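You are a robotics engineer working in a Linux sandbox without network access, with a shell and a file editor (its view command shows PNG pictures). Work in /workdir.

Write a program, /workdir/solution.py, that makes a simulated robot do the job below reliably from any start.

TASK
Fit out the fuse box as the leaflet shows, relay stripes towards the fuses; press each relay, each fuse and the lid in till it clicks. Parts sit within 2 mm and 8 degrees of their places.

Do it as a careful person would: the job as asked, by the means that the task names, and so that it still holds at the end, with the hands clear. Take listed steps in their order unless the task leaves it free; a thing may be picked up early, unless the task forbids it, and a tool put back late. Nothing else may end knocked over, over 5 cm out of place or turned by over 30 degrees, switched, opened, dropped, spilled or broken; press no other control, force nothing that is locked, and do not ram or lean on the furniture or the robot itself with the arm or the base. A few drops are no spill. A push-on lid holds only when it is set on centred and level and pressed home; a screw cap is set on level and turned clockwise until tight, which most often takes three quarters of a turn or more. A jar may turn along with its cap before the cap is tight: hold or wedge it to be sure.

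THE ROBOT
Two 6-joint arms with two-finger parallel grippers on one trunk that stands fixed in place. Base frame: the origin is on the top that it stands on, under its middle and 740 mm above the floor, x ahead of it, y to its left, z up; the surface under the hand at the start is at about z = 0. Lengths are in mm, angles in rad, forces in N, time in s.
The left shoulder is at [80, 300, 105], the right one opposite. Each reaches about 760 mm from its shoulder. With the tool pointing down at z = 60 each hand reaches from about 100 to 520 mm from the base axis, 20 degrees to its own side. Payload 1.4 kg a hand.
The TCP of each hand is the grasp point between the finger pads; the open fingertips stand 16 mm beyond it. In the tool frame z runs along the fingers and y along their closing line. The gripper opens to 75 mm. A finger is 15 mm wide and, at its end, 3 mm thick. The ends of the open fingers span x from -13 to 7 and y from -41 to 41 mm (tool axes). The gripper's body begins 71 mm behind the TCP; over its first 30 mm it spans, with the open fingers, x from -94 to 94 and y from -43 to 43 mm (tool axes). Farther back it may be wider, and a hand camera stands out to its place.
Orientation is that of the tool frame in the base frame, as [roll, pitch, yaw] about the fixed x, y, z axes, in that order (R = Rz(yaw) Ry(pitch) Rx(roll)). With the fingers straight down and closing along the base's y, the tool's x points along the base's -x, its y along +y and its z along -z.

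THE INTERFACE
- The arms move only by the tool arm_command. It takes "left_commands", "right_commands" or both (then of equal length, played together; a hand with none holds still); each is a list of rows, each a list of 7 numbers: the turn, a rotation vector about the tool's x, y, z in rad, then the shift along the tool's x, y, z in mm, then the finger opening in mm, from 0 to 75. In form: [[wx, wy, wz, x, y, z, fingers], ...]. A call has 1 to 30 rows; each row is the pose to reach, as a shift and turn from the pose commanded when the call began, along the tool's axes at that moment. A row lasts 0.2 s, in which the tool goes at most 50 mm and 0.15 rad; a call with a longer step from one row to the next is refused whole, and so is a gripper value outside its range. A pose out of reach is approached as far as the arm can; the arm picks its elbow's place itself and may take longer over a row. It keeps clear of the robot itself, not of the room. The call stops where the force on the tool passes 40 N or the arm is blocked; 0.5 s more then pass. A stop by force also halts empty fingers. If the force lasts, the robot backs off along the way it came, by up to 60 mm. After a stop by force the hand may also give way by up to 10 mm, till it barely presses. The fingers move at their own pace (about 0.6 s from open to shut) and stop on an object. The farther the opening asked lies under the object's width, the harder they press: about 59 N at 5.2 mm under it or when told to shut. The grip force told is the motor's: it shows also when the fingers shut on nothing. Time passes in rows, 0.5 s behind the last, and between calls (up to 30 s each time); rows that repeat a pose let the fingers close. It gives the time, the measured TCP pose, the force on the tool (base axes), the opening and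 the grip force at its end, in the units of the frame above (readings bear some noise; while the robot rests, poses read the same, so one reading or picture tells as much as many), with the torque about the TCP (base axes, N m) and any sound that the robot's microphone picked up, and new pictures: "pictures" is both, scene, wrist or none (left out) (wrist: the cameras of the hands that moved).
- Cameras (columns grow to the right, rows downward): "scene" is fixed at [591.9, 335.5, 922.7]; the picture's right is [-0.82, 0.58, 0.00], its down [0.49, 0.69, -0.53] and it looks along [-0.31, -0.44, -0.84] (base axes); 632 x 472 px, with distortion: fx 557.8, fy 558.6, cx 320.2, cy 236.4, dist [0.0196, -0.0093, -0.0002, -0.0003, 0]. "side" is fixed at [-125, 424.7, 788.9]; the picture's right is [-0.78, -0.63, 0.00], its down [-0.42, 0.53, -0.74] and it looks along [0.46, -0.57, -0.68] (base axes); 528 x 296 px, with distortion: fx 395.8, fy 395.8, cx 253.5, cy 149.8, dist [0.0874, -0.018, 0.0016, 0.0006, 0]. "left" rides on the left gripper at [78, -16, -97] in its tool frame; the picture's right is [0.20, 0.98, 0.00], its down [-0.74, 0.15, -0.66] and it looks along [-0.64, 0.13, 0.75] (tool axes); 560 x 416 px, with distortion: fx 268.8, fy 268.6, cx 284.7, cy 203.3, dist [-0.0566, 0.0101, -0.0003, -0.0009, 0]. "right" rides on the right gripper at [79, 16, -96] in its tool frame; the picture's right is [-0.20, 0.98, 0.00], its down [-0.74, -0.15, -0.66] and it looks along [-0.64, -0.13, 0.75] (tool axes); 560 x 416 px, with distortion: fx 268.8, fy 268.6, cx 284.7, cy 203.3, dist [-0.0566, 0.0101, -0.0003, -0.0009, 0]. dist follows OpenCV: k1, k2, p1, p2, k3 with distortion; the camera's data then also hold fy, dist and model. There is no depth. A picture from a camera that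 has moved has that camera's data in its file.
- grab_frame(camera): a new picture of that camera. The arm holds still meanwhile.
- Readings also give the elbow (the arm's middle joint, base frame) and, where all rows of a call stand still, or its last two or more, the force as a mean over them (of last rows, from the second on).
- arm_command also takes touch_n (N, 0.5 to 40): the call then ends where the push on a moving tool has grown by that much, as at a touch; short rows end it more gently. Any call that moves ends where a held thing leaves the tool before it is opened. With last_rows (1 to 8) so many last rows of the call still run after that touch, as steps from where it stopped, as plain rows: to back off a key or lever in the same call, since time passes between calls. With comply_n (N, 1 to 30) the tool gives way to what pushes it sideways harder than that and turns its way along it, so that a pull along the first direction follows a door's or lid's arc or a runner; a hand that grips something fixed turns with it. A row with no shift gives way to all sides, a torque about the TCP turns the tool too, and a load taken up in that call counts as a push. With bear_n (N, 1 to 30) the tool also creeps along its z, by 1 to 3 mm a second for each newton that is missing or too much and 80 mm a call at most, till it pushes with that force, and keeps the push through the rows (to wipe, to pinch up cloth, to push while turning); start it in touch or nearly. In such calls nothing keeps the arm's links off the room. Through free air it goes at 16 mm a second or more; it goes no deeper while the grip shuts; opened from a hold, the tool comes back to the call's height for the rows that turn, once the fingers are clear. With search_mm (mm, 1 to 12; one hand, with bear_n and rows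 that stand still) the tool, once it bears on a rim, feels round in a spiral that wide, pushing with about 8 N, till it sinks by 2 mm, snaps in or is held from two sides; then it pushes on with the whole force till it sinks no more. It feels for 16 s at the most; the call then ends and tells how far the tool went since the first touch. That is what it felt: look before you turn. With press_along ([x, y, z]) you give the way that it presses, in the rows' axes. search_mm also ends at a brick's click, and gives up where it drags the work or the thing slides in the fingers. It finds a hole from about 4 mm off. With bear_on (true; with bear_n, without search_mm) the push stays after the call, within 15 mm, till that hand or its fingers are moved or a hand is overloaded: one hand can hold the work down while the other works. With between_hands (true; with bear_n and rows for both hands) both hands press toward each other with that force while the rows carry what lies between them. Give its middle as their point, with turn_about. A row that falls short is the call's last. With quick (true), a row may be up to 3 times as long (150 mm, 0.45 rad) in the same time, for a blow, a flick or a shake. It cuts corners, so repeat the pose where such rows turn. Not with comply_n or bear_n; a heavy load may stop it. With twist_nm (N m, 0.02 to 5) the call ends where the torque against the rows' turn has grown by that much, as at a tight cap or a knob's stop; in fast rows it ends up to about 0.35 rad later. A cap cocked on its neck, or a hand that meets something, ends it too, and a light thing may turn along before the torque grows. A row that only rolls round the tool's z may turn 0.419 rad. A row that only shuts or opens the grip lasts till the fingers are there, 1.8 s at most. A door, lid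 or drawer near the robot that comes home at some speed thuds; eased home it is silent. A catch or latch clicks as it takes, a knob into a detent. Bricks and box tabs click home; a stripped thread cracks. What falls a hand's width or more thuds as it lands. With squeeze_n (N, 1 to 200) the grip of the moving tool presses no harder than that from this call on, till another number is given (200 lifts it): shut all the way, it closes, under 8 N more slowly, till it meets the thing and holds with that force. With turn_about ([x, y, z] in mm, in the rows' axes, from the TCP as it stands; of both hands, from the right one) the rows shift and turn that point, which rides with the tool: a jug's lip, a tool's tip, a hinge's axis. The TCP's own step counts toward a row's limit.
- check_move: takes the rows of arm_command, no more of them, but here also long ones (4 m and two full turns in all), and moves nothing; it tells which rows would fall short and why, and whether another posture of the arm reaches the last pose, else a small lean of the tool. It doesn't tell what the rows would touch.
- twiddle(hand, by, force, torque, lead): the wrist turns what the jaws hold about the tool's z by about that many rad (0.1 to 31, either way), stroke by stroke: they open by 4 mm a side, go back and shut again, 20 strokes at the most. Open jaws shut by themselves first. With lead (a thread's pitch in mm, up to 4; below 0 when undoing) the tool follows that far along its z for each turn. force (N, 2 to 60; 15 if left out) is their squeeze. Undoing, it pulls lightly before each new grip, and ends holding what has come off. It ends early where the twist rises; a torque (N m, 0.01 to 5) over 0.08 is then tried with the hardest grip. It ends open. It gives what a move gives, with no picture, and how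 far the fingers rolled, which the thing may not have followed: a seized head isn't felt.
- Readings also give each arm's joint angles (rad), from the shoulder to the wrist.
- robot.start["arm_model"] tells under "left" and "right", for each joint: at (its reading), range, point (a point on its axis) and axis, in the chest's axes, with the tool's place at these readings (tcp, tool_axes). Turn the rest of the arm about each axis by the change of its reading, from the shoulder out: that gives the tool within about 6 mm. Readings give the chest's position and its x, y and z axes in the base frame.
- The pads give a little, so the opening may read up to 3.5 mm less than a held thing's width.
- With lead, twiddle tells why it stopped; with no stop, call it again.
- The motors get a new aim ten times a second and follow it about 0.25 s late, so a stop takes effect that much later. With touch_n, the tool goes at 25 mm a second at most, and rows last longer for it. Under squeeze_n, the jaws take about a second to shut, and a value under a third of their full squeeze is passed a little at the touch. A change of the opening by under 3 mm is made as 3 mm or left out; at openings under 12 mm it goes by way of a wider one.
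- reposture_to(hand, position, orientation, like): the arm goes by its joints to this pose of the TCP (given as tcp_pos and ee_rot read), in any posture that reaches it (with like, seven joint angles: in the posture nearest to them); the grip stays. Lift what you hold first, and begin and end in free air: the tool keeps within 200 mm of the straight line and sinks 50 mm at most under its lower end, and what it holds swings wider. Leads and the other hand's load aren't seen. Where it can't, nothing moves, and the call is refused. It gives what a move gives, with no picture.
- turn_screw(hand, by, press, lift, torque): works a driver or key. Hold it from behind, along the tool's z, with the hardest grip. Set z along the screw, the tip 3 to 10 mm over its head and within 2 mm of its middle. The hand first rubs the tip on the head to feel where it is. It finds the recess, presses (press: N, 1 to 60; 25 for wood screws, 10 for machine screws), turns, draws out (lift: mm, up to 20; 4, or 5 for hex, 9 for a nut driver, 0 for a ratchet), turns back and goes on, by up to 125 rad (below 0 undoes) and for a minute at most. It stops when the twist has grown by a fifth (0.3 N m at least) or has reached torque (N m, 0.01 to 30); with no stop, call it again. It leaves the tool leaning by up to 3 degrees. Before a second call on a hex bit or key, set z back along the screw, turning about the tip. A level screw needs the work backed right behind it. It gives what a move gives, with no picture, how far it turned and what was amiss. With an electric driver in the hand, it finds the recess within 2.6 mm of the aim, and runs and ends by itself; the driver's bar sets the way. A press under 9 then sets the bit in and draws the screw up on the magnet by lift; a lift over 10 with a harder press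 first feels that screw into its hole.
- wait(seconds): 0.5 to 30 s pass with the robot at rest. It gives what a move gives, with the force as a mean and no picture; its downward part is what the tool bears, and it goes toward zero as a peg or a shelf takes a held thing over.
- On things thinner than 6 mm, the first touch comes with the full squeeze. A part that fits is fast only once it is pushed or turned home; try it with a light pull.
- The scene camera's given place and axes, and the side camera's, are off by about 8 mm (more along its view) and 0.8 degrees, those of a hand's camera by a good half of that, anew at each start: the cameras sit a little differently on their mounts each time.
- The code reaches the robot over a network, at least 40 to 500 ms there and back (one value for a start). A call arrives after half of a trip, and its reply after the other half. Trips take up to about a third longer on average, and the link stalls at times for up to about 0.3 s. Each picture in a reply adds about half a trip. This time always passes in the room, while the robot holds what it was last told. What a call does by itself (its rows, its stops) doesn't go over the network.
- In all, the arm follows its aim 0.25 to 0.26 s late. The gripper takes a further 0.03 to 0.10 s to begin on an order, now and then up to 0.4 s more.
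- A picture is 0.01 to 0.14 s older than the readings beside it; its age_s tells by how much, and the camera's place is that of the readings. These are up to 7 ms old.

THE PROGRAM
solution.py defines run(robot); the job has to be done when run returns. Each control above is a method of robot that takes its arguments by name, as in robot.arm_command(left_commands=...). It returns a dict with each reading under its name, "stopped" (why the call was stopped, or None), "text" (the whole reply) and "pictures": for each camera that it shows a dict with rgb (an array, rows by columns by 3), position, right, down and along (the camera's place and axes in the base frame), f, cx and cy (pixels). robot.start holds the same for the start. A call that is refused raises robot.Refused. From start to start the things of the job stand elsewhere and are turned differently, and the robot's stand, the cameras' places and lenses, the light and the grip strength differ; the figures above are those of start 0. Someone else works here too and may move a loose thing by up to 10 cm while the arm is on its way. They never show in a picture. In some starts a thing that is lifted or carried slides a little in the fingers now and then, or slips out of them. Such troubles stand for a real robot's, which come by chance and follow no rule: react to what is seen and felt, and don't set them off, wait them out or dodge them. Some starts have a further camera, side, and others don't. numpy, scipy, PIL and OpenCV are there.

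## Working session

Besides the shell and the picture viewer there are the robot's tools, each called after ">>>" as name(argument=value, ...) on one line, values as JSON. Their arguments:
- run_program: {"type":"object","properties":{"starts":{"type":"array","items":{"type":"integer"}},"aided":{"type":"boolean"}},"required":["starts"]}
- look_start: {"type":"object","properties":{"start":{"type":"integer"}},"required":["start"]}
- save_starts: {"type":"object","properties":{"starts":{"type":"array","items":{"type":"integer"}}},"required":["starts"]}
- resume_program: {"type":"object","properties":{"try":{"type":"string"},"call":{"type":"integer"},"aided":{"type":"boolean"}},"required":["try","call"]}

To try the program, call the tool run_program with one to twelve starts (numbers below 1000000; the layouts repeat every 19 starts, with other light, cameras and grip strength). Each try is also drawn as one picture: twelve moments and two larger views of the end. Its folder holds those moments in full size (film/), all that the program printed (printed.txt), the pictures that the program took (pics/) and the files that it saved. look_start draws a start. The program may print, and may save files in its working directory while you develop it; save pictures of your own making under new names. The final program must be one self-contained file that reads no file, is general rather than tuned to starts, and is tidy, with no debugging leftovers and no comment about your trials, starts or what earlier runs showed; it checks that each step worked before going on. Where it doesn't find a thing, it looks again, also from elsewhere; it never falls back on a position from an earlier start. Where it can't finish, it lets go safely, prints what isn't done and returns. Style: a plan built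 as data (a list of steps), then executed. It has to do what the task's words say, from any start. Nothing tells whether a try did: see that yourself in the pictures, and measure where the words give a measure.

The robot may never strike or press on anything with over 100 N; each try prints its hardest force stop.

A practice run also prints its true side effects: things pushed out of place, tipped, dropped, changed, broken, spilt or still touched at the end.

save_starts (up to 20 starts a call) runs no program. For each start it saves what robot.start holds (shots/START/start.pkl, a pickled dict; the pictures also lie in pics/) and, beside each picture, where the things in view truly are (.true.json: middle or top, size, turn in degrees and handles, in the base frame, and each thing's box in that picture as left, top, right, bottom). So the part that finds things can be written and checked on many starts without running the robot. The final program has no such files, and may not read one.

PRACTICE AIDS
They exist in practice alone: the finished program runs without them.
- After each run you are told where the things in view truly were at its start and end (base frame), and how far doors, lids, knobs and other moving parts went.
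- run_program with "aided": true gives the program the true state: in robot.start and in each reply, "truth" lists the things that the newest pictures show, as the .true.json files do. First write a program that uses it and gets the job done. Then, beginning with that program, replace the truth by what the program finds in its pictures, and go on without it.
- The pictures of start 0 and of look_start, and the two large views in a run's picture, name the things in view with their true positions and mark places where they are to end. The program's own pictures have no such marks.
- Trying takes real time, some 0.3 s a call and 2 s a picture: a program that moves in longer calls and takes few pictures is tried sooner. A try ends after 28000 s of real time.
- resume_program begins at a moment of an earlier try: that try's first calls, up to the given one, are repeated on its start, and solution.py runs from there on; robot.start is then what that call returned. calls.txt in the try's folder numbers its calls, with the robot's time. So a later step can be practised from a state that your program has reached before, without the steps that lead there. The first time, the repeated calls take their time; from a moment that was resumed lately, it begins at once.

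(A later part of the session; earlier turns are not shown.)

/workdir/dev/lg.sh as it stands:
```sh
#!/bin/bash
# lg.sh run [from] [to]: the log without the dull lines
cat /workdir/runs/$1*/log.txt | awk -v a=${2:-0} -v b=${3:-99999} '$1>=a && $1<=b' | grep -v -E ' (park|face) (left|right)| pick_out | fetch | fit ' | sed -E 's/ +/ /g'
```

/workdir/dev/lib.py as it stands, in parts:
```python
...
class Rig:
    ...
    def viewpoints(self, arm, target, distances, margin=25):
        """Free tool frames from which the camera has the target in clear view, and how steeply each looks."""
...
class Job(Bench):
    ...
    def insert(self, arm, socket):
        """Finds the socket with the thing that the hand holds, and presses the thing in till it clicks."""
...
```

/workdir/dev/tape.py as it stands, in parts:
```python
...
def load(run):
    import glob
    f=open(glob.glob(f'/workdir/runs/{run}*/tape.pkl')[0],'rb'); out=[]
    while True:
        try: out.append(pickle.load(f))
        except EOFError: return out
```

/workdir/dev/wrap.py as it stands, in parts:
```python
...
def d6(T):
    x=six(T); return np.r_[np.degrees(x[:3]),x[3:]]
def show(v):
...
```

```bash
cd /workdir; cat dev/wrap.py; ls runs/033_start37* runs/033_start37*/d | head -80; dev/lg.sh 033_start37 780 830
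```

```text
"""Runs the built program with logging, overlays and resumable states (dev only)."""
import os, sys, time, pickle, traceback, functools, json, re
import numpy as np, cv2
import lib
from lib import *
np.set_printoptions(precision=1, suppress=True, linewidth=200)
class Tape:
    def __init__(s,robot,n=0,keep=True):
        s.robot=robot; s.start=robot.start; s.Refused=robot.Refused; s.n=n; s.f=open('tape.pkl','wb'); s.truth=robot.start.get('truth'); s.t=robot.start['time']; s.last=robot.start; s.keep=keep
    def __getattr__(s,name):
        def call(**kw):
            s.n+=1
            r=getattr(s.robot,name)(**kw); s.last=r; s.t=r.get('time',s.t)
            pickle.dump((s.n,name,kw,{k:v for k,v in r.items() if k!='pictures'}),s.f); s.f.flush()
            if r.get('truth'): s.truth=r['truth']
            if r.get('stopped') or r.get('heard'): log('   !!',name,'stopped:',r.get('stopped'),'heard:',r.get('heard'))
            for k in r:
                if 'out of reach' in k: log('   !!',k,r[k])
            if name=='check_move' and 'short' in r['text']: log('   !! check',r['text'][-130:])
            return r
        return call
G=dict(depth=0,tape=None,f=None,job=None)
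def log(*a):
    t=G['tape']; print('%4d %6.1f %s'%(t.n,t.t,'  '*G['depth']),*a,file=G['f'],flush=True)
lib.log=log
def d6(T):
    x=six(T); return np.r_[np.degrees(x[:3]),x[3:]]
def show(v):
    if isinstance(v,Arm): return v.name
    if isinstance(v,Thing): return '<%s %s z%s fit%.2f>'%(v.colour,v.middle,np.round(v.T[:3,2],1),v.fit)
    if isinstance(v,Grip): return '<grip %s w%.0f o%.0f ready%d s%.1f>'%(v.arm.name,v.width,v.opening,v.ready,v.score)+('' if v.way is None else str(v.way))
    if isinstance(v,Picture): return 'pic'
    if isinstance(v,np.ndarray): return str(d6(v)) if v.shape==(4,4) else str(v) if v.size<10 else 'arr'
    if isinstance(v,(list,tuple)): return '('+' '.join(map(show,v))+')' if len(v)<7 else 'list%d'%len(v)
    if isinstance(v,float): return '%.2f'%v
    return str(v)[:60]
def traced(name,f):
    @functools.wraps(f)
    def g(s,*a,**k):
        log(name,*map(show,a)); G['depth']+=1; c=time.process_time()
        try:
            r=f(s,*a,**k)
            if r is not None: log('->',show(r))
            return r
        except Trouble as e:
            if not getattr(e,'told',0): log('TROUBLE',e); e.told=1
            raise
        finally: G['depth']-=1
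    return g
def draw(p,kind,T,size=150,z=2,before=None):
    c=p.pixels([[0,0,8]],T)[0]; im=cv2.resize(cv2.getRectSubPix(p.rgb,(size,size),tuple(map(float,c))),None,fx=z,fy=z,interpolation=cv2.INTER_CUBIC)
    f=lambda u:tuple(((u-c+size/2)*z-.5).round().astype(int))
    for F,col in ((before,(0,255,255)),(T,(255,0,255))):
        if F is None: continue
        at,n,sh=SHAPES[kind].outline(p,F)
        for u in at[(sh>0)]: cv2.circle(im,f(u),1 if F is T else 0,col,-1)
    return im
def keep(tag,im,text=''):
    cv2.putText(im,'%d %s %s'%(G['tape'].n,tag,text),(2,12),0,.42,(255,255,0),1)
    cv2.imwrite('o/%04d_%s.jpg'%(G['tape'].n,tag),im[...,::-1],[1,92])
def true_near(colour,point):
    T=[t for t in (G['tape'].truth or []) if colour in t['name'] or (colour=='black' and 'lid' in t['name'])]
    if not T: return ''
    t=min(T,key=lambda t:np.linalg.norm(np.array(t['centre'])-point)); return 'true %s %s'%(t['name'],np.array(t['centre']))
def patch():
    held,offered,picture,follow=lib.locate_held,lib.locate_offered,Rig.picture,Job.follow
    def locate_held(p,thing,tool,play=0):
        T,s=held(p,thing,tool); pads=shift(*PAD)
        log('held',thing.colour,'moved',d6(inv(pads)@T@inv(thing.T)@pads),'share %.2f'%s,'at',spot(tool@T,SHAPES[thing.kind].middle),true_near(thing.colour,tool[:3,3]))
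        keep('held%d'%play,draw(p,thing.kind,tool@T,before=tool@thing.T),'%.2f'%s); dump('held',(p,thing.colour,thing.T,tool)); return T,s
    def locate_offered(p,thing,T0):
        T,s=offered(p,thing,T0); log('offered moved',d6(inv(T0)@T),'share %.2f'%s,stripe_scores(p,T).round(2).tolist() if thing.kind=='relay' else '')
        keep('offer',draw(p,thing.kind,T,before=T0),'%.2f'%s); dump('offer',(p,thing.colour,T0)); return T,s
    def pic(s,arm):
        p=picture(s,arm); G['pic']=p; return p
    def fol(s,arm,thing):
        T0=thing.T
        try: follow(s,arm,thing)
        finally:
            log('follow moved',d6(inv(T0)@thing.T),show(thing),true_near(thing.colour,thing.middle)); keep('follow',draw(G['pic'],thing.kind,thing.T,before=T0)); dump('follow',(G['pic'],thing.colour,T0))
    send,sight,insert=Rig.send,Job.sight,Job.insert
    def snd(s,arm,path,*aa,**k):
        r=send(s,arm,path,*aa,**k)
        if G.get('seat') is not None and arm.load is not None:
            S=inv(G['seat']); a=d6(S@arm.tool@arm.load.T)
            log('at',a[3:],'deg',a[:3],'F',arm.force)
        return r
    def sgt(s,arm,socket):
        G['seat']=None; G['seat']=r=sight(s,arm,socket); dump('sight',(G['pic'],s.box,socket,arm.load.colour,arm.load.T,arm.tool)); return r
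    feel=Job.feel
    def fl(s,arm,socket):
        old=G['seat']; G['seat']=r=feel(s,arm,socket); log('felt',(inv(r)@arm.tool@arm.load.T)[:3,3],'mouth moved',(inv(old)@r)[:3,3]); return r
    Job.feel=fl
    lp=Job.loose_parts
    def loose(s,pictures,chart):
        r=lp(s,pictures,chart); dump('loose',(pictures,chart.corner,[(p.colour,p.T,p.fit) for p in r],s.holder,s.box,G['tape'].truth)); return r
    Job.loose_parts=loose
    def ins(s,arm,socket):
        try: return insert(s,arm,socket)
        finally: G['seat']=None
    Rig.send,Job.sight,Job.insert=snd,sgt,ins
    lib.locate_held,lib.locate_offered,Rig.picture,Job.follow=locate_held,locate_offered,pic,fol
    for name in TRACE:
        if hasattr(Job,name): setattr(Job,name,traced(name,getattr(Job,name)))
TRACE='face survey fit_camera calibrate view_box find_box look_around look_again take_stock inspect inspect_lid pick_out shut nudge pick lay_down fetch in_the_way offer hand_over hover insert peck let_go fit close withdraw recover park'.split()
def bare(p):
    q=copy.copy(p); q.__dict__={k:v for k,v in p.__dict__.items() if k not in('free','raw_tones','tones','wood','arm')}; q.hand=getattr(getattr(p,'arm',None),'name',None); return q
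def dump(tag,data):
    pickle.dump(tuple(bare(x) if isinstance(x,Picture) else [bare(y) for y in x] if isinstance(x,list) and x and isinstance(x[0],Picture) else x for x in data),open('d/%04d_%s.pkl'%(G['tape'].n,tag),'wb'))
lib.dump=dump
def key(r): return '/workdir/states/%.2f_%.1f_%.1f.pkl'%(r['time'],r['left_tcp_pos'][0],r['right_tcp_pos'][1])
def save(job,k):
    t=job.robot
    if 'time' not in t.last: job.note(t.wait(seconds=0.5))
    job.robot=None
    pickle.dump((k,t.n,job),open(key(t.last),'wb')); pickle.dump((k,t.n,job),open('d/%04d_state%d.pkl'%(t.n,k),'wb')); job.robot=t
def main(robot,until=99,tries=None,only=None):
    os.makedirs('o',exist_ok=True); os.makedirs('d',exist_ok=True); G['f']=open('log.txt','w'); patch()
    if robot.start['time']>0:
        k0,n,job=pickle.load(open(key(robot.start),'rb')); G['tape']=job.robot=Tape(robot,n); job.note(robot.start)
        job.__dict__.setdefault('clicked',False); job.upset=False
        for p in job.parts+[job.lid]+job.seated:
            if p is not None: p.__dict__.setdefault('striped',p.kind!='relay')
        for part in job.seated: part.T=min(SOCKETS[part.kind],key=lambda S:gap(S,part.T)[0]) if part.kind!='lid' else part.T
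    else:
        k0=0; G['tape']=Tape(robot); job=Job(G['tape'])
    if tries: lib.TRIES=tries
    try:
        for k,(name,step,arguments) in list(enumerate(PLAN))[k0:until]:
            if only and k and k not in only: continue
            if k: save(job,k)
            log('=== STEP',k,name)
            if not attempt(job,name,getattr(Job,step.__name__),arguments): print('GAVE UP at',k,name,'call',G['tape'].n); attempt(job,'letting go',Job.withdraw,()); break
            if k==0:
                for p in job.parts+[job.lid]: log('part',show(p))
        else:
            k+=1; save(job,k); print('reached',k,'call',G['tape'].n,'t %.0f cpu %.0f'%(G['tape'].t,time.process_time()))
    except Exception:
        print(traceback.format_exc()[-1500:])
runs/033_start37:
calls.txt
d
film
film.png
log.txt
o
pics
printed.txt
solution.py
tape.pkl

runs/033_start37/d:
0095_loose.pkl
0096_state1.pkl
0101_loose.pkl
0104_follow.pkl
0106_follow.pkl
0111_held.pkl
0114_held.pkl
0118_offer.pkl
0123_held.pkl
0127_offer.pkl
0134_held.pkl
0136_held.pkl
0136_sight.pkl
0138_held.pkl
0138_sight.pkl
0141_held.pkl
0141_sight.pkl
0146_held.pkl
0146_sight.pkl
0151_held.pkl
0151_sight.pkl
0156_held.pkl
0156_sight.pkl
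0161_held.pkl
0161_sight.pkl
0170_state2.pkl
0175_loose.pkl
0178_follow.pkl
0183_held.pkl
0189_loose.pkl
0192_follow.pkl
0197_held.pkl
0200_held.pkl
0204_offer.pkl
0211_held.pkl
0213_held.pkl
0213_sight.pkl
0215_held.pkl
0215_sight.pkl
0218_held.pkl
0218_sight.pkl
0228_state3.pkl
0233_loose.pkl
0236_follow.pkl
0241_held.pkl
0247_loose.pkl
0250_follow.pkl
0255_held.pkl
0258_held.pkl
0262_offer.pkl
0269_held.pkl
0271_held.pkl
0271_sight.pkl
0273_held.pkl
0273_sight.pkl
0276_held.pkl
0276_sight.pkl
0281_held.pkl
0281_sight.pkl
0290_state4.pkl
0295_loose.pkl
0298_follow.pkl
0303_held.pkl
0309_loose.pkl
0312_follow.pkl
0317_held.pkl
0320_held.pkl
 784 1497.9 look_again
 784 1497.9 look_around left ()
 793 1513.7 TROUBLE no place to look from
 804 1536.0 TROUBLE no place to look from
 806 1539.5 TROUBLE no place to look from
 808 1541.7 look_around right list9
 827 1573.7 TROUBLE no place to look from
```

```bash
cd /workdir; cat src/a_geo.py src/b_facts.py src/d_arm.py src/e_room.py
```

```text
"""Fits out the fuse and relay box as its leaflet shows.

Both arms first calibrate themselves on the print of the box. Each part is then
laid flat, taken from above by the left hand, passed to the right hand, which
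holds it from its head, and pressed into its socket. The lid goes on last.
Lengths are in mm, angles in rad unless a name says otherwise.
"""
import collections
import copy
import functools
import itertools
import math
import re

import cv2
import numpy as np
from scipy.optimize import least_squares
from scipy.sparse.csgraph import dijkstra
from scipy.spatial import ConvexHull
from scipy.spatial.transform import Rotation

rad = np.radians


# ------------------------------------------------------------------ frames

def turn(axis, angle):
    """Rotation(s) about the x (0), y (1) or z (2) axis, as 4x4 frames."""
    angle = np.asarray(angle, float)
    T = np.tile(np.eye(4), angle.shape + (1, 1))
    i, j = (axis + 1) % 3, (axis + 2) % 3
    T[..., i, i] = T[..., j, j] = np.cos(angle)
    T[..., j, i] = np.sin(angle)
    T[..., i, j] = -T[..., j, i]
    return T


def shift(x=0.0, y=0.0, z=0.0):
    x, y, z = np.broadcast_arrays(x, y, z)
    T = np.tile(np.eye(4), x.shape + (1, 1))
    T[..., 0, 3], T[..., 1, 3], T[..., 2, 3] = x, y, z
    return T


def planar(x, y, yaw, z=0.0):
    return shift(x, y, z) @ turn(2, yaw)


def frame(six):
    """Frame from a rotation vector and a shift."""
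    T = shift(*six[3:6])
    T[:3, :3] = cv2.Rodrigues(np.array(six[:3], float))[0]
    return T


def six(T):
    return np.r_[Rotation.from_matrix(T[:3, :3]).as_rotvec(), T[:3, 3]]


def inv(T):
    return np.linalg.inv(T)


def place(T, points):
    """Points (n, 3) as seen from outside the frame(s) T."""
    return np.asarray(points, float) @ np.swapaxes(T[..., :3, :3], -1, -2) + T[..., None, :3, 3]


def spot(T, point):
    return T[..., :3, :3] @ np.asarray(point, float) + T[..., :3, 3]


def yaw_of(T):
    return math.atan2(T[1, 0], T[0, 0])


def gap(A, B):
    """Distance and angle between two frames."""
    d = six(inv(A) @ B)
    return np.linalg.norm(d[3:]), np.linalg.norm(d[:3])


def blend(A, B, count):
    """Frames on the straight way from A (left out) to B."""
    w = six(inv(A) @ B)[:3]
    out = []
    for t in np.arange(1, count + 1) / count:
        T = A @ frame(np.r_[w * t, 0, 0, 0])
        T[:3, 3] = A[:3, 3] + t * (B[:3, 3] - A[:3, 3])
        out.append(T)
    return np.array(out)


def grid(*axes):
    """All combinations of the given values, one array for each axis."""
    return [a.ravel() for a in np.meshgrid(*axes, indexing="ij")]


CORNERS = np.stack(grid(*[[-1, 1]] * 3), -1)  # of a cube
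DOWN = turn(1, math.pi)  # tool pointing down, closing along y


# -------------------------------------------------------------- kinematics

UPPER, FORE, FORE_BEND, WRIST, HAND, CRANK = 264.0, 252.24, 0.2402, 74.0, 166.3, 44.0
JOINT_LOW = np.array([-2.583, -1.535, 0.5, -1.535, 0.035, -2.059])
JOINT_HIGH = np.array([3.019, 2.059, 3.0, 1.535, 3.106, 2.059])


def chain(side, q):
    """Shoulder, elbow, both wrist joints and the tool; side is -1 (left) or 1."""
    q = np.moveaxis(np.asarray(q, float), -1, 0)
    shoulder = planar(60, -300 * side, side * q[0], 105) @ shift(20)
    elbow = shoulder @ turn(1, q[1]) @ shift(z=UPPER)
    pitch = elbow @ turn(1, q[2] - FORE_BEND) @ shift(z=FORE)
    swing = pitch @ turn(1, q[3] + FORE_BEND - math.pi) @ shift(z=-WRIST)
    tool = swing @ turn(0, side * (math.pi / 2 - q[4])) @ turn(2, -side * q[5]) @ DOWN @ shift(CRANK, 0, HAND)
    return shoulder, elbow, pitch, swing, tool


def forward(side, q):
    return chain(side, q)[-1]


def inverse(side, T):
    """Joint angles for the tool frame(s) T, NaN out of reach."""
    w = spot(T, [-CRANK, 0, -HAND]) - [60, -300 * side, 105]
    azimuth = np.arctan2(w[..., 1], w[..., 0])
    M = turn(2, -azimuth) @ T @ DOWN
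    swing = -np.arcsin(np.clip(M[..., 1, 2], -1, 1))
    pitch = np.arctan2(M[..., 0, 2], M[..., 2, 2]) + math.pi
    roll = np.arctan2(M[..., 1, 0], M[..., 1, 1])
    r = np.hypot(w[..., 0], w[..., 1]) - 20 - WRIST * np.sin(pitch)
    z = w[..., 2] - WRIST * np.cos(pitch)
    c = (r * r + z * z - UPPER ** 2 - FORE ** 2) / (2 * UPPER * FORE)
    bend = np.arccos(np.where(abs(c) <= 1, c, np.nan))
    shoulder = np.arctan2(r, z) - np.arctan2(FORE * np.sin(bend), UPPER + FORE * c)
    elbow = bend + FORE_BEND
    return np.stack([side * azimuth, shoulder, elbow, pitch - shoulder - elbow,
                     math.pi / 2 - side * swing, -side * roll], -1)


def slack(q):
    """How far joint angles are from their nearest limit."""
    return np.nan_to_num(np.minimum(q - JOINT_LOW, JOINT_HIGH - q).min(-1), nan=-9.0)


# ------------------------------------------------------ the job and its things

FUSES = ("red", "yellow", "green", "blue", "yellow", "orange", "green", "red")  # from the red tab
RELAYS = ("grey", "white", "grey", "teal")
KINDS = {**dict.fromkeys(FUSES, "fuse"), **dict.fromkeys(RELAYS, "relay"), "black": "lid"}  # by colour

# The box's frame lies in the middle of its top, x away from the red tab, y towards the relays.
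BOX_HEIGHT = 50.0
SOCKETS = {"fuse": [shift((i - 3.5) * 31, -27) for i in range(8)],
           "relay": [shift((i - 1.5) * 62, 30) for i in range(4)],
           "lid": [planar(0, 0, math.pi / 2, 38)]}
OUTLINE = {"fuse": (5.95, 16.25), "relay": (15.7, 15.8)}  # half sizes of the printed frames

# A thing's frame lies under its body, z towards its head, a relay's stripe at -y; when it is
# seated, that is its socket's frame. The lid's body is its handle, which is black.
BODY = {"fuse": (8.6, 29.0, 22.0), "relay": (28.0, 28.0, 26.0), "lid": (14.0, 70.0, 14.0)}
PINS = {"fuse": 12.0, "relay": 11.0, "lid": 48.0}  # how far the thing reaches below its body
STROKE = {"fuse": 12.0, "relay": 11.0, "lid": 10.0}  # from the first touch to the seat
PLAYS = {"fuse": (0.5, 0.8), "relay": (0.55, 0.55), "lid": (2.0, 2.0)}  # how far off it still goes in
DROOP = {"fuse": 0.0, "relay": 0.0, "lid": 5.0}  # of an arm that carries it
LID_TOP = 57.0  # while it waits on its board

HOLDER = (122.5, 95.0, 20.0)  # half sizes and height of the board that holds parts
SLOTS = {"fuse": [(x, y, 13, 1.8) for x in (-92, -29.3) for y in (-67.5, -22.5, 22.5, 67.5)],
         "relay": [(x, y, 11, 10.3) for x in (32, 92) for y in (-31.7, 31.7)]}


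class Trouble(Exception):
    """A step did not go as it should."""


# -------------------------------------------------------------------- an arm

SAG = rad([0.055, 0.04, 0.39, 0.3])  # of joints 2 to 5, for each unit of their load
PLAY = rad(0.11)  # of the first joint, to either side
# An arm's errors: joint offsets, the tool's turn and shift on the wrist, sag, the base's tilt and shift.
ERROR_SPREAD = np.r_[rad([0.5, 0.35, 0.6, 2.5, 2.5, 2.5, 0.3, 0.3, 0.3]), [0.4, 0.4, 0.6],
                     rad([0.015, 0.05, 0.06, 0.15, 0.2, 0.2]), [1.0] * 3]
REST = np.array([0, 0.45, 1.33, 1.4, math.pi / 2, 0])  # the posture in which the TCP reads true
STIFFNESS = 1000 * np.array([80, 80, 80, 10, 10, 10])  # of the joints, in N mm for a rad
TREMOR = rad([0.2, 0.2, 0.2, 0.3, 0.3, 0.3])  # a to and fro that frees the joints from their friction
OPEN = 75.0


def bend(q, lag, errors):
    """How far the joints truly are from their readings: offsets, sag under load and play."""
    pitch = q[..., 1:4].sum(-1)
    wrist = np.sin(pitch) * (0.9 + 0.7 * np.sin(q[..., 4]))
    elbow = 5 * np.sin(q[..., 1] + q[..., 2] - FORE_BEND) + wrist
    loads = np.stack([8 * np.sin(q[..., 1]) + elbow, elbow, wrist, -np.cos(q[..., 4]) * np.cos(pitch)], -1)
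    out = np.zeros_like(q) + errors[:6]
    out[..., 0] += lag
    out[..., 1:5] += loads * (SAG + errors[12:16])
    return out


def fittings(side, errors):
    """The true frames of an arm's base and of its tool, each from where it should be."""
    base, tool = frame([*errors[16:18] + rad([-0.17 * side, -0.85]), 0, 0, 0, 0]), frame(errors[6:12]) @ shift(0.7, 0, -1.1)
    drift = (base @ forward(side, REST + bend(REST, 0, errors)) @ frame(errors[6:12]) - forward(side, REST))[:3, 3]
    return shift(*errors[18:] - drift) @ base, tool


class Arm:
    """An arm's state and error model. Frames are true ones, joint angles are as read."""

    def __init__(self, name):
        self.name, self.side = name, {"left": -1, "right": 1}[name]
        self.set_errors(np.zeros(len(ERROR_SPREAD)))
        self.mount = MOUNTS[name]
        self.q, self.lag = None, 0.0
        self.aim = None  # the pose last commanded, where it is known
        self.jaws = OPEN  # the opening asked for
        self.load = None  # what it carries
        self.casts = []  # the colour cast of its camera's pictures
        self.barred = []  # joint angles that the robot won't take

    def set_errors(self, errors):
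        self.errors = errors
        self.base, self.flange = fittings(self.side, errors)

    def read(self, reply):
        self.reading = shift(*reply[self.name + "_tcp_pos"])
        self.reading[:3, :3] = Rotation.from_euler("xyz", reply[self.name + "_ee_rot"]).as_matrix()
        q = inverse(self.side, self.reading)
        self.passed([q if np.isfinite(q).all() else np.delete(reply[self.name + "_joint angles"], 2)])
        self.opening = reply[self.name + "_opening"]
        self.force = np.array(reply[self.name + "_wrist_force"])

    def passed(self, path):
        for q in path:
            if self.q is not None:
                self.lag = np.clip(self.lag - (q[0] - self.q[0]), -PLAY, PLAY)
            self.q = q

    def links(self, q):
        *links, tool = chain(self.side, q + bend(q, self.lag, self.errors))
        return [self.base @ T for T in (*links, tool @ self.flange)]

    @property
    def tool(self):
        return self.links(self.q)[-1]

    def joints(self, T):
        """The readings at which the tool is truly at the frame(s) T."""
        true = inverse(self.side, inv(self.base) @ T @ inv(self.flange))
        lag = np.clip(self.lag - (true[..., 0] - self.errors[0] - self.lag - self.q[0]), -PLAY, PLAY)
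        return true - bend(true - bend(true, lag, self.errors), lag, self.errors)

    def slack(self, T):
        q = self.joints(T)
        return np.minimum(slack(q), slack(q + self.errors[:6]) + 0.03)

    def over(self, T, height):
        """The frame T raised, and leaned about the pads as far as the joints need that."""
        lean, way = grid(rad(np.arange(0, 16, 2.5)), rad(np.arange(0, 360, 30)))
        leans = turn(2, way) @ turn(1, lean) @ turn(2, -way)
        frames = shift(*spot(T, PAD) + [0, 0, height]) @ leans @ shift(*-spot(T, PAD)) @ T
        return frames[np.argmax(np.minimum(self.slack(frames), 0.07) - 0.1 * lean)]

    def pressing(self, T, point, force):
        """The joint angles to ask for, so that the tool stays at T while a point of it bears down with a force."""
        q = self.joints(T)
        levers = (spot(forward(self.side, q + 1e-4 * np.eye(6)), point) - spot(forward(self.side, q), point)) / 1e-4
        return q - force * levers[:, 2] / STIFFNESS

    def rows(self, path):
        """Rows for arm_command that lead through the given joint angles."""
        rows = [np.zeros(6)]
        for step in inv(self.reading if self.aim is None else self.aim) @ forward(self.side, path):
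            row = six(step)
            if np.linalg.norm(row[:3] - rows[-1][:3]) > math.pi:  # past half a turn
                row[:3] *= 1 - 2 * math.pi / np.linalg.norm(row[:3])
            rows.append(row)
        return [[*row.tolist(), float(self.jaws)] for row in rows[1:]]


def calibrate(arms, boxes, views):
    """Fits the arms' errors and the places the box has had to all views of its print."""
    count = 2 * len(ERROR_SPREAD)
    groups = [(k, arm, [view for view in views if view["arm"] == arm.name]) for k, arm in enumerate(arms)]
    groups = [(k, arm, {key: np.array([view[key] for view in own]) for key in own[0]}) for k, arm, own in groups if own]

    def unpack(x):
        moves = x[count:].reshape(-1, 3) * [30, 30, 0.2]
        return x[:count].reshape(2, -1) * ERROR_SPREAD, np.array(boxes) @ planar(*moves.T)

    def misses(x):
        errors, places = unpack(x)
        out = [x * 0.7]
        for k, arm, own in groups:
            base, flange = fittings(arm.side, errors[k])
            tools = base @ forward(arm.side, own["q"] + bend(own["q"], own["lag"], errors[k])) @ flange
            miss = inv(tools @ arm.mount @ own["seen"]) @ places[own["place"]]
            miss = np.c_[Rotation.from_matrix(miss[:, :3, :3]).as_rotvec(), miss[:, :3, 3]]
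            out.append((own["weight"] @ miss[..., None]).ravel())
        return np.concatenate(out)

    start = np.r_[np.ravel([arm.errors / ERROR_SPREAD for arm in arms]), np.zeros(3 * len(boxes))]
    errors, places = unpack(least_squares(misses, start, loss="soft_l1", f_scale=2, max_nfev=12).x)
    for arm, own in zip(arms, errors):
        arm.set_errors(own)
    return list(places)


def view_weight(tool, box, sharpness):
    """Whitens a view's miss, in the box's frame: the picture's own blur plus the arm's scatter."""
    T = inv(box) @ tool
    carry = np.kron(np.eye(2), T[:3, :3])
    carry[3:, :3] = np.cross(T[:3, 3], T[:3, :3].T).T
    scatter = carry @ np.diag(np.r_[rad([0.15] * 3), [0.4] * 3] ** 2) @ carry.T
    return np.linalg.cholesky(inv(inv(sharpness + 1e-3 * np.eye(6)) + scatter)).T


# ------------------------------------------------------------ keeping clear

def finger_balls():
    """One finger as balls (x, y, z, radius), y counted from its pad."""
    balls = []
    for z in (14.6, 12, 9, 6, 2, -2, -7, -12, -18, -25, -33, -42, -52):
        radius = np.interp(-z, [-16, 10.8, 32, 52], [1.4, 3.8, 8.3, 12])
        back = np.interp(-z, [-16, 0, 18, 52], [-6, -20.2, -37, -92])
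        xs = np.linspace(back + radius, 5 - radius, 2 + int((5 - back) / (1.3 * radius + 2.5)))
        balls += [(x, radius, z, radius) for x in xs]
    return np.array(balls)


FINGER_BALLS = finger_balls()
HAND_BALLS = np.array(
    [(x, y, -80, 19) for x in (-88, -64, -38, -12) for y in (-32, -11, 11, 32)]
    + [(-44, 0, z, 34) for z in (-115, -140, -165)]
    + [(x, 0, z, 24) for x, z in ((0, -125), (25, -135), (52, -135))]
    + [(84, y, z, 24) for y in (-12, 12) for z in (-106, -126)], float)
LINK_BALLS = [np.array(balls, float) for balls in (
    [(0, 0, z, 48) for z in (-60, -10)] + [(0, 0, z, 42) for z in np.linspace(40, UPPER, 6)],
    [(-x, 0, z, 40) for x, z in zip((35, 45, 35, 25, 10), np.linspace(45, FORE - 10, 5))],
    [(0, 0, -z, 38) for z in (0, 37, WRIST)])]


def finger_pair(opening):
    finger = FINGER_BALLS + [0, opening / 2, 0, 0]
    return np.vstack([finger, finger * [1, -1, 1, 1]])


def block(T, low, high):
    """A cuboid between two corners, given in the frame T, as its middle's frame and its half sizes."""
    low, high = np.array(low, float), np.array(high, float)
    return T @ shift(*(low + high) / 2), (high - low) / 2


def block_balls(blocks, radius):
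    """Balls that fill the given blocks."""
    balls = []
    for T, half in blocks:
        r = min(radius, half.min())
        axes = (np.linspace(r - h, h - r, 1 + math.ceil((h - r) / max(r, 2))) for h in half)
        points = place(T, np.stack(grid(*axes), -1))
        balls.append(np.c_[points, np.full(len(points), r)])
    return np.vstack(balls)


def distance(points, radii, blocks):
    """For each set of balls (..., n, 3), the least distance to any block."""
    least = np.full(points.shape[:-2], 999.0)
    points = points.astype(np.float32)
    for T, half in blocks:
        out = abs((points - T[:3, 3].astype(np.float32)) @ T[:3, :3].astype(np.float32)) - half.astype(np.float32)
        x, y, z = np.moveaxis(out, -1, 0)
        inner = np.minimum(np.maximum(np.maximum(x, y), z), 0)
        outer = np.sqrt(np.maximum(x, 0) ** 2 + np.maximum(y, 0) ** 2 + np.maximum(z, 0) ** 2)
        least = np.minimum(least, (inner + outer - radii).min(-1))
    return least


def apart(points, radii, others, other_radii):
    """For each set of balls (..., n, 3), the least distance to the other balls (m, 3)."""
    squares = (points ** 2).sum(-1)[..., None] - 2 * points @ others.T + (others ** 2).sum(-1)
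    return ((np.sqrt(np.maximum(squares, 0)) - other_radii).min(-1) - radii).min(-1)


def hidden(eye, points, middles, radii):
    """Which points the balls hide from the eye."""
    ways = points - eye
    lengths = np.linalg.norm(ways, axis=-1, keepdims=True)
    along = (ways / lengths) @ (middles - eye).T
    aside = ((middles - eye) ** 2).sum(-1) - along ** 2
    return ((aside < radii ** 2) & (along > 30) & (along < lengths)).any(-1)


def arm_balls(arm, q, fingers=True):
    """Middles and radii of the balls of an arm and its load at the joint angles q; the first two are its base."""
    shoulder, elbow, pitch, _, tool = arm.links(np.asarray(q))
    hand = np.vstack([finger_pair(max(arm.jaws, arm.opening)), HAND_BALLS])
    if not fingers:
        hand = hand[hand[:, 2] < -30]
    elif arm.load is not None:
        hand = np.vstack([hand, arm.load.balls()])
    sets = list(zip((shoulder, elbow, pitch, tool), LINK_BALLS + [hand]))
    points = np.concatenate([place(T, balls[:, :3]) for T, balls in sets], -2)
    points[..., :2, :] = [(60, -300 * arm.side, 30), (60, -300 * arm.side, 85)]
    return points, np.concatenate([balls[:, 3] for _, balls in sets])


ROOM = np.eye(4)
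ROBOT = [block(ROOM, [-250, -25, 0], [25, 25, 900]), block(ROOM, [-48, -48, 0], [48, 48, 70]),  # the mast
         block(ROOM, [24, -401, 0], [96, -199, 15]), block(ROOM, [24, 199, 0], [96, 401, 15])]  # the arms' plates
PEDESTALS = np.array([(60, y, z) for y in (-300, 300) for z in (30, 90)], float)
JOINT_WEIGHTS = np.array([1, 1, 1, 0.6, 0.5, 0.3])  # how much each joint moves the hand


def body_room(points, radii):
    """How far the hand, among an arm's balls, stays from the robot's fixed parts and from its upper arm."""
    hand, radii = points[..., 16:, :], radii[16:]
    upper = np.linalg.norm(hand[..., None, :] - points[..., None, 3:7, :], axis=-1).min(-1) - 38 - radii
    return np.min([distance(hand, radii, ROBOT), apart(hand, radii, PEDESTALS, 52), upper.min(-1)], 0)


def barred_room(arm, q):
    """Roughly how many mm joint angles stay from those that the robot won't take."""
    ways = (np.asarray(q)[..., None, :] - np.reshape(arm.barred, (-1, 6))) * JOINT_WEIGHTS
    return 150 * np.linalg.norm(ways, axis=-1).min(-1, initial=9) - 15


def arm_corners(arm, own):
    """Sets of corners of the solids that make up an arm; from its `own` camera the wrist is out of sight."""
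    shoulder, elbow, pitch, _, tool = arm.links(arm.q)
    ribs = [np.stack(grid([back, 5], [0, thick], [z]), -1)
            for back, thick, z in ((-6, 2.8, TIP), (-30.5, 7.7, -10.8), (-75, 31, -62), (-75, 31, -70))]
    sets = [(tool, (np.vstack(piece) + [0, arm.opening / 2, 0]) * [1, side, 1])
            for piece in (ribs[:2], ribs[1:]) for side in (-1, 1)]
    boxes = [(tool, [-100, 5], [-48, 48], [-100, -64]), (shoulder, [-75, 40], [-55, 55], [-105, 50]),
             (shoulder, [-45, 45], [-50, 50], [0, UPPER + 45]), (elbow, [-90, 40], [-45, 45], [0, FORE - 40])]
    if not own:
        boxes += [(pitch, [-45, 45], [-45, 45], [-WRIST - 45, 45]), (tool, [-85, 112], [-40, 40], [-190, -80])]
    return [place(T, points) for T, points in sets + [(T, np.stack(grid(*spans), -1)) for T, *spans in boxes]]


def route(start, goal, room_at, margin, seed):
    """Joint angles from start to goal between which the straight ways keep `margin` mm clear."""
    random = np.random.default_rng(seed)
    weights, ends = JOINT_WEIGHTS, np.array([start, goal])
    tight = room_at(ends) - 2

    def clear(a, b):
        way = np.linspace(a, b, 3 + int(abs((b - a) * weights).max() / 0.035))
        near = np.linalg.norm((way[:, None] - ends) * weights, axis=-1)
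        return (room_at(way) >= np.minimum(margin, (tight + 60 * near).min(1))).all()

    if clear(start, goal):
        return [start, goal]
    for spread in (0.25, 0.45, 0.8):
        nodes = start + (goal - start) * np.clip(random.uniform(-0.4, 1.4, (160, 1)), 0, 1)
        nodes += random.normal(size=nodes.shape) * spread * random.uniform(0.3, 1, (len(nodes), 1))
        nodes = np.clip(nodes, JOINT_LOW + [0.2, 0.2, 0.15, 0.15, 0.3, 0.1], JOINT_HIGH - [0.2, 0.2, 0.2, 0.15, 0.3, 0.1])
        nodes = np.vstack([ends, nodes[room_at(nodes) > margin + 5][:70]])
        costs = np.linalg.norm((nodes[:, None] - nodes) * weights, axis=-1) + 0.15
        costs[0, 1] = costs[1, 0] = 0
        passed = set()
        for _ in range(150):
            lengths, before = dijkstra(costs, indices=1, return_predecessors=True)
            if np.isinf(lengths[0]):
                break
            way = [0]
            while way[-1] != 1:
                way.append(before[way[-1]])
            for a, b in zip(way, way[1:]):
                if (a, b) not in passed and not clear(nodes[a], nodes[b]):
                    costs[a, b] = costs[b, a] = 0
                    break
                passed.add((a, b))
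            else:
                return list(nodes[way])
    raise Trouble("no free way")
```

```bash
cd /workdir; dev/lg.sh 033_start37 770 790; ls runs/033_start37/d | tail -8; cat > /tmp/t.py <<'E'
import sys,pickle,glob
sys.path.insert(0,'/workdir/dev')
from wrap import *
f=sorted(glob.glob('/workdir/runs/033_start37/d/*state13.pkl'))[0]
k,n,job=pickle.load(open(f,'rb'))
print(n,show(job.lid),d6(job.lid.T),d6(job.box), job.leaflet is not None and d6(job.leaflet), d6(job.holder))
for d in ((200,240),(170,),(280,),(320,)):
  for m in (20,10):
    print(d,m,len(job.right.q), len(job.viewpoints(job.right,job.lid.middle,d,m)[0]))
E
python3 /tmp/t.py; grep -n "part <black" runs/033_start37/log.txt
```

```text
 770 1468.6 at [-1.7 0. -9.8] deg [-0.5 0.3 0.2] F [ 0.1 -0.5 13.2]
 771 1470.6 !! arm_command stopped: None heard: snap
 771 1470.6 at [ -1.8 -1. -14.8] deg [-0.7 0.3 0.2] F [ 0.8 -0.3 17. ]
 772 1472.6 at [ -0.9 0.9 -12.9] deg [ 0.1 -0.1 -0.1] F [1.7 0.5 3.9]
 773 1474.6 at [ -1.1 1.1 -12.6] deg [ 0.1 -0. 0.1] F [ 0.1 -0.4 0.1]
 773 1474.6 let_go right [ 0. 0. 0. 108.5 -27. 0. ]
 775 1477.6 === STEP 13 lid
 775 1477.6 close
 776 1479.2 find_box right
 778 1482.5 view_box right pic 8
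 778 1482.5 -> True
 778 1482.5 inspect_lid
 784 1497.9 look_again
 784 1497.9 look_around left ()
0761_held.pkl
0761_sight.pkl
0763_held.pkl
0763_sight.pkl
0766_held.pkl
0766_sight.pkl
0775_state13.pkl
0844_loose.pkl
775 <black [ 313.8 -356.2   64. ] z[0. 0. 1.] fit1.00> [   0.     0.    68.   313.8 -356.2   57. ] [  0.    0.  -40.2 269.9 -60.7  50. ] [  0.    0.    0.  535.5 -40.5   0. ] [  0.    0.    0.  354.5 240.5   0. ]
(200, 240) 20 6 264
(200, 240) 10 6 291
(170,) 20 6 177
(170,) 10 6 237
(280,) 20 6 17
(280,) 10 6 23
(320,) 20 6 0
(320,) 10 6 0
113:  95  188.3  part <black [ 313.8 -356.2   64. ] z[0. 0. 1.] fit1.00>
```

View /workdir/runs/033_start37/film.png

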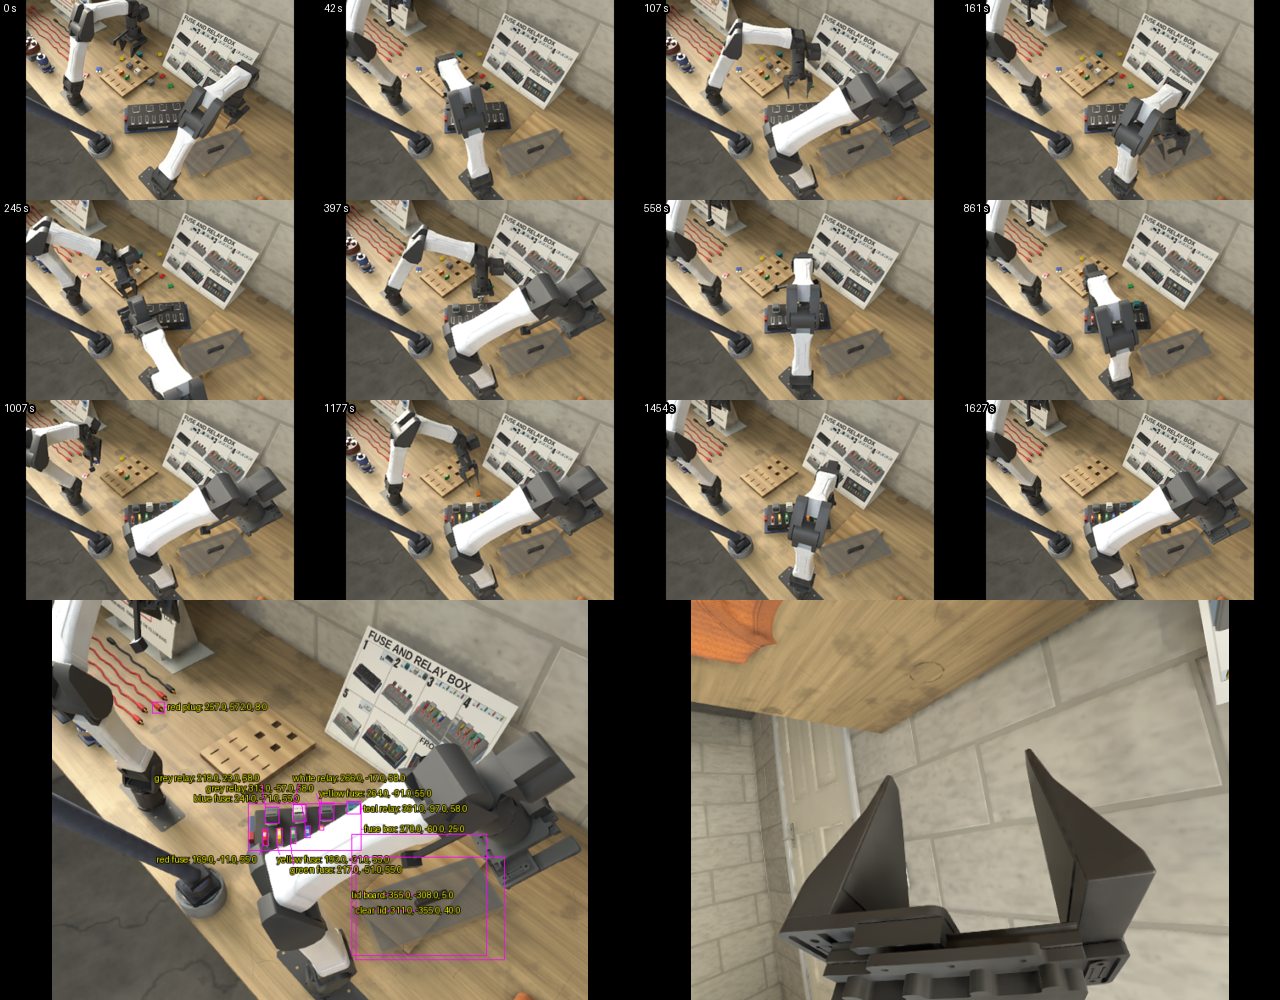

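```bash
cd /workdir; cat src/c_thing.py; ls runs/033_start37/pics | sed -n '1,3p'; grep -n -E "^ *(77[6-9]|78[0-5])\b" runs/033_start37/calls.txt | cut -c1-150; cat dev/sh.py
```

```text
# ------------------------------------------------------- the parts in a picture

# Each colour as a wedge of tones: where it points, its way and spread in degrees, and its least depth.
HUES = {"red": ((0.03, -0.08), 34, 12, 0.42), "orange": ((0.42, 0), 83, 10, 0.55), "yellow": ((0.06, 0.1), 89, 11, 0.53),
        "green": ((0.4, 0.2), 177, 18, 0.62), "teal": ((0.05, 0.15), 213, 14, 0.25), "blue": ((0.05, 0.15), 245, 14, 0.45)}
# The range of lightness of what has no hue.
SHADES = {"black": (-9, -0.45), "grey": (-1.0, 9), "white": (-1.0, 9), "metal": (-9, 9)}


def ramp(x, start, end):
    return np.clip((x - start) / (end - start), 0, 1)


def likeness(tones, colour):
    """How much tones look like a colour, from 0 to 1."""
    if colour in SHADES:
        red, warm, light = np.moveaxis(tones, -1, 0)
        low, high = SHADES[colour]
        plain = ramp(0.4 * red + 0.92 * warm, 0.24, 0.1) * ramp(np.hypot(red, warm), 0.45, 0.3)
        return plain * ramp(light, low - 0.15, low + 0.15) * ramp(light, high + 0.15, high - 0.15)
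    tip, hue, width, least = HUES[colour]
    red, warm = np.moveaxis(tones[..., :2] - np.float32(tip), -1, 0)
    off = abs((np.degrees(np.arctan2(warm, red)) - hue + 180) % 360 - 180)
    return ramp(off, 1.3 * width, 0.7 * width) * ramp(np.hypot(red, warm), 0.75 * least, 1.25 * least)


def own_likeness(tones, colour, held):
    """As likeness; the shade of a hand leaves less to tell a held thing's colour by."""
    if not held:
        return likeness(tones, colour)
    return 0.3 + 0.7 * likeness(tones, "metal" if colour in ("grey", "white") else colour)


class Cuboid:
    """Points on the twelve edges of a body that stands on its frame's xy plane."""

    def __init__(self, size, rounding):
        self.half, self.rounding = np.array(size) / 2, rounding
        self.middle = np.array([0, 0, self.half[2]])
        signs, ways, places = [], [], []
        for axis, a, b in itertools.product(range(3), (-1, 1), (-1, 1)):
            for t in np.linspace(-1, 1, 2 + min(int(size[axis] / 4), 10)) * (self.half[axis] - 2):
                signs.append(np.roll([0, a, b], axis))
                ways.append(np.eye(3)[axis])
                places.append(ways[-1] * t)
        self.signs, self.ways = np.array(signs), np.array(ways)
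        self.points = self.middle + self.signs * (self.half - rounding) + places

    def outline(self, picture, frames):
        """For each frame: the edges' pixels, their outward normals, and their share in the outline."""
        seen = inv(picture.pose) @ frames
        eyes = inv(seen)[..., None, :3, 3] - self.middle
        facing = (self.signs * eyes > self.half - self.rounding).sum(-1)
        local = place(seen, self.points)
        at = picture.project(local)
        along = picture.project(place(seen, self.points + self.ways)) - at
        lengths = np.linalg.norm(along, axis=-1) + 1e-9
        normals = along[..., ::-1] * [1, -1] / lengths[..., None]
        normals *= np.sign(((at - picture.project(place(seen, [self.middle]))) * normals).sum(-1))[..., None]
        scale = picture.focal[0] / np.maximum(local[..., 2], 30)
        return at + normals * (self.rounding * scale)[..., None], normals, (facing == 1) * np.minimum(lengths / scale, 1)


SHAPES = {"fuse": Cuboid(BODY["fuse"], 0.3), "relay": Cuboid(BODY["relay"], 1.0), "lid": Cuboid(BODY["lid"], 1.2)}


def outline_scores(picture, kind, colour, frames, shown=None, held=False):
    """How well a body's outline fits the picture at each of the frames, from 0 to 1."""
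    at, normals, shares = SHAPES[kind].outline(picture, frames)
    shares = shares * (sample(picture.free, at) if shown is None else shown)
    inner, outer = (sample(picture.tones, at + step * normals) for step in (-2, 2))
    contrast = ramp(np.linalg.norm((inner - outer) * np.float32([1, 1, 0.6]), axis=-1), 0.03, 0.3)
    fits = own_likeness(inner, colour, held) * contrast * (1 - (0.3 if colour in SHADES else 0.8) * likeness(outer, colour))
    return (fits * shares).sum(-1) / np.maximum(shares.sum(-1), 12)


FIXED = 1e-4  # the spread of what a fit is to leave alone


def fit_outline(picture, kind, colour, T, spread, axes, held=False):
    """Moves the frame T onto the body's outline, by about `spread` along `axes`; also gives the share that fits."""
    shape, x, spread = SHAPES[kind], np.zeros(7), np.r_[spread, 0.3]  # the last: pixels by which blur widens it
    image = blur(picture.rgb.astype(np.float32), 0.5)

    def moved(x):
        return T @ axes @ frame(x) @ inv(axes)

    for reach in (2.5, 1.5):
        at, normals, shares = shape.outline(picture, moved(x))
        used = (shares > 0.15) & picture.sees(shape.points + 0.5 * shape.signs * [1, 0, 1], moved(x))
        if used.sum() < 8:
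            return T, 0.0
        at, normals, shares = at[used], normals[used], shares[used]
        cut = profiles(image, at, normals, reach + 1.25)
        offsets, heights = peaks(np.linalg.norm(cut[:, 6:] - cut[:, :-6], axis=-1))
        goal = at + normals * offsets[:, None]
        own = own_likeness(sample(picture.tones, (goal - 2.5 * normals)[None])[0], colour, held)
        weights = ramp(heights, 4, 14) * ramp(own, 0.05, 0.4) * (abs(offsets) < reach + 0.25)

        def misses(x):
            seen = shape.outline(picture, moved(x))[0][used]
            return np.r_[(((seen - goal) * normals).sum(1) + x[6]) * weights * np.sqrt(shares), 0.6 * x / spread]

        fit = least_squares(misses, x, loss=edge_loss(len(goal)), f_scale=reach / 3, x_scale=spread, max_nfev=10)
        x = fit.x
    return moved(x), np.average(weights * (abs(fit.fun[:-7]) < 0.8), weights=shares)


def rests(kind):
    """The ways in which a part can rest, as frames from the point of the surface under its body."""
    thick, _, tall = BODY[kind]
    return {"flat": shift(tall / 2, 0, thick / 2) @ turn(1, -math.pi / 2), "sunk": np.eye(4),
            "upright": shift(z=PINS[kind]), "inverted": shift(z=tall) @ turn(1, math.pi)}


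def tones_at(picture, kind, T, points, beside=False):
    """The tones at points of a part; NaN where they are hidden, or not seen `beside` its body."""
    shape, seen = SHAPES[kind], inv(picture.pose) @ T
    body = solid(place(seen, shape.middle + (shape.half - 0.3) * CORNERS))
    shown = picture.sees(points, T) & ~shaded(place(seen, points) * (2 if beside else 1), [body])
    return np.where(shown[:, None], sample(picture.tones, picture.pixels(points, T)[None])[0], np.nan)


def pin_score(picture, kind, T):
    """How clearly the pins show where the frame puts them, from 0 to 1."""
    x, own, beside = (0, [-8.25, -8.25, 8.25, 8.25], [-15, -1, 1, 15]) if kind == "fuse" else (6, [-6, -2, 2, 6], [-15, -16, 16, 15])
    on, off = (tones_at(picture, kind, T, np.stack(grid([x], y, [-4, -6, -8, -10]), -1), True) for y in (own, beside))
    metal = likeness(on, "metal")
    marks = metal * (1 - likeness(off, "metal") + ramp(np.linalg.norm(on - off, axis=1), 0.05, 0.35)) / 2
    return np.nansum(marks) / max(np.isfinite(marks).sum(), 6)


def stripe_scores(picture, T):
    """How much darker than the rest the head of a relay is at the stripe's place, for each quarter turn."""
    points = np.stack(grid(np.linspace(-6, 6, 5), [-10.3, -9.5, -8.7], [BODY["relay"][2]]), -1)
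    lights = np.array([tones_at(picture, "relay", T @ turn(2, k * math.pi / 2), points)[:, 2] for k in range(4)])
    counts = np.isfinite(lights).sum(1)
    means = np.where(counts >= 6, np.nansum(lights, 1) / np.maximum(counts, 1), np.nan)
    if np.isfinite(means).sum() < 3:
        return np.zeros(4)
    return np.nan_to_num([np.nanmin(np.delete(means, k)) - means[k] for k in range(4)])


def grey_or_white(pictures, T):
    """The colour of a plain relay, by how much lighter its upper face is than the wood round it."""
    middle, ways = spot(T, SHAPES["relay"].middle), np.linspace(0, 2 * math.pi, 40)
    face = middle + np.stack(grid(*[np.linspace(-9, 9, 7)] * 2, [13]), -1)
    ring = middle + np.c_[45 * np.cos(ways), 45 * np.sin(ways), np.full(40, -13)]
    leads = []
    for picture in pictures:
        own, around = (sample(picture.tones, picture.pixels(points)[None])[0, :, 2] for points in (face, ring))
        wood = around[picture.sees(ring) & (around > -0.6)]
        leads.append(np.percentile(own, 70) - (np.percentile(wood, 60) if len(wood) > 8 else 0.05))
    return "white" if np.mean(leads) > 0.18 else "grey"


def way_round(picture, kind, T, pose):
    """Of the turns about the upright that leave a body's outline alike, the one that its marks bear out, and how clearly."""
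    if pose == "inverted" or pose != "flat" and kind != "relay":
        return T, 0.3
    turns, middle = 4 if kind == "relay" else 2, spot(T, SHAPES[kind].middle)
    frames = planar(*middle[:2], np.arange(turns) * 2 * math.pi / turns) @ shift(*-middle[:2]) @ T
    if pose != "flat":
        marks = 0.6 * ramp(stripe_scores(picture, T), 0.05, 0.3)
    else:
        marks = np.array([pin_score(picture, kind, each) for each in frames])
        way = picture.pose[:3, 3] - middle
        for k in np.flatnonzero((frames[:, :3, 2] @ way > 0.25 * np.linalg.norm(way)) & (kind == "relay")):
            marks[k] += 0.15 * ramp(stripe_scores(picture, frames[k]).max(), 0.15, 0.35)
    return frames[marks.argmax()], marks.max() - np.sort(marks)[-2]


def locate(picture, kind, colour, near, poses):
    """The frame of a part that rests in one of the poses near a point of a surface, and how well it fits."""
    steps, found = np.arange(-9, 9.1, 1.5), []
    x, y, yaw = grid(steps, steps, rad(np.arange(0, 90 if kind == "relay" else 180, 6)))
    for pose in poses:
        frames = planar(near[0] + x, near[1] + y, yaw, near[2]) @ rests(kind)[pose]
        T, _ = fit_resting(picture, kind, colour, frames[outline_scores(picture, kind, colour, frames).argmax()])
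        T, mark = way_round(picture, kind, T, pose)
        found.append((outline_scores(picture, kind, colour, T[None])[0] + 0.5 * min(mark, 0.5), mark, T))
    _, mark, T = max(found, key=lambda each: each[0])
    T, share = fit_resting(picture, kind, colour, T)
    return T, share * ramp(mark, 0, 0.2)


def fit_resting(picture, kind, colour, T):
    """As fit_outline, for a thing that can only slide and turn on its surface."""
    upward = abs(T[2, :3]) > 0.7
    return fit_outline(picture, kind, colour, T, np.r_[np.where(upward, 0.1, FIXED), np.where(upward, FIXED, 4)], shift(*SHAPES[kind].middle))


def locate_held(picture, thing, tool):
    """The frame on a tool of a thing that may have slid between its pads, and how well it fits."""
    colour, shape, T = thing.colour, SHAPES[thing.kind], tool @ thing.T
    ray = thing.middle - (inv(tool) @ picture.pose)[:3, 3]
    axes = tool @ turn(1, math.atan2(ray[0], ray[2]))  # a slide along their z doesn't show
    slides = np.arange(-12, 12.1, 0.5)
    frames = axes @ shift(slides) @ inv(axes) @ T
    shown = picture.sees(shape.points + 0.5 * shape.signs * [1, 0, 1], T)
    costs = 0.09 * ramp(abs(slides), 0.5, 2.5) + 0.004 * abs(slides)
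    T = frames[(outline_scores(picture, thing.kind, colour, frames, shown, True) - costs).argmax()]
    T, share = fit_outline(picture, thing.kind, colour, T, [FIXED] * 3 + [0.5, 0.3, FIXED], inv(T) @ axes, True)
    return inv(tool) @ T, share


def locate_offered(picture, thing, T):
    """The frame of a thing that the other hand holds near the frame T, and how well it fits."""
    colour, shape = thing.colour, SHAPES[thing.kind]
    x, y = grid(*[np.arange(-7, 7.1, 1)] * 2)
    frames = picture.pose @ shift(x, y) @ inv(picture.pose) @ T
    shown = picture.sees(shape.points + 0.5 * shape.signs, T)
    T = frames[(outline_scores(picture, thing.kind, colour, frames, shown, True) - 0.015 * np.hypot(x, y)).argmax()]
    return fit_outline(picture, thing.kind, colour, T, [FIXED] * 3 + [1, 1, 0.1], inv(T) @ picture.pose, True)
000_left.json
000_left.png
000_right.json
776:776 1479.2 s arm_command
777:777 1482.5 s arm_command
778:778 1482.6 s grab_frame
779:779 1487.5 s arm_command
780:780 1487.6 s grab_frame
781:781 1488.7 s check_move
782:782 1495.3 s arm_command
783:783 1497.9 s arm_command
784:784 1498.0 s grab_frame
785:785 1498.8 s check_move
import glob,cv2,numpy as np,sys
def sheet(fs,cols,out='/workdir/v/a.png'):
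    ims=[cv2.imread(f) if isinstance(f,str) else f for f in fs]
    while len(ims)%cols: ims.append(ims[0]*0)
    cv2.imwrite(out,np.vstack([np.hstack(ims[i:i+cols]) for i in range(0,len(ims),cols)]))
def rng(run,a,b,pat=''): return [f for f in sorted(glob.glob(f'/workdir/runs/{run}/o/*{pat}*')) if a<=int(f.split('/')[-1][:4])<=b]
if __name__=='__main__':
    fs=[]
    for a in sys.argv[2:]:
        r,x,y,*p=a.split(':'); fs+=rng(r,int(x),int(y),*p)
    sheet(fs,int(sys.argv[1])); print(len(fs))
```

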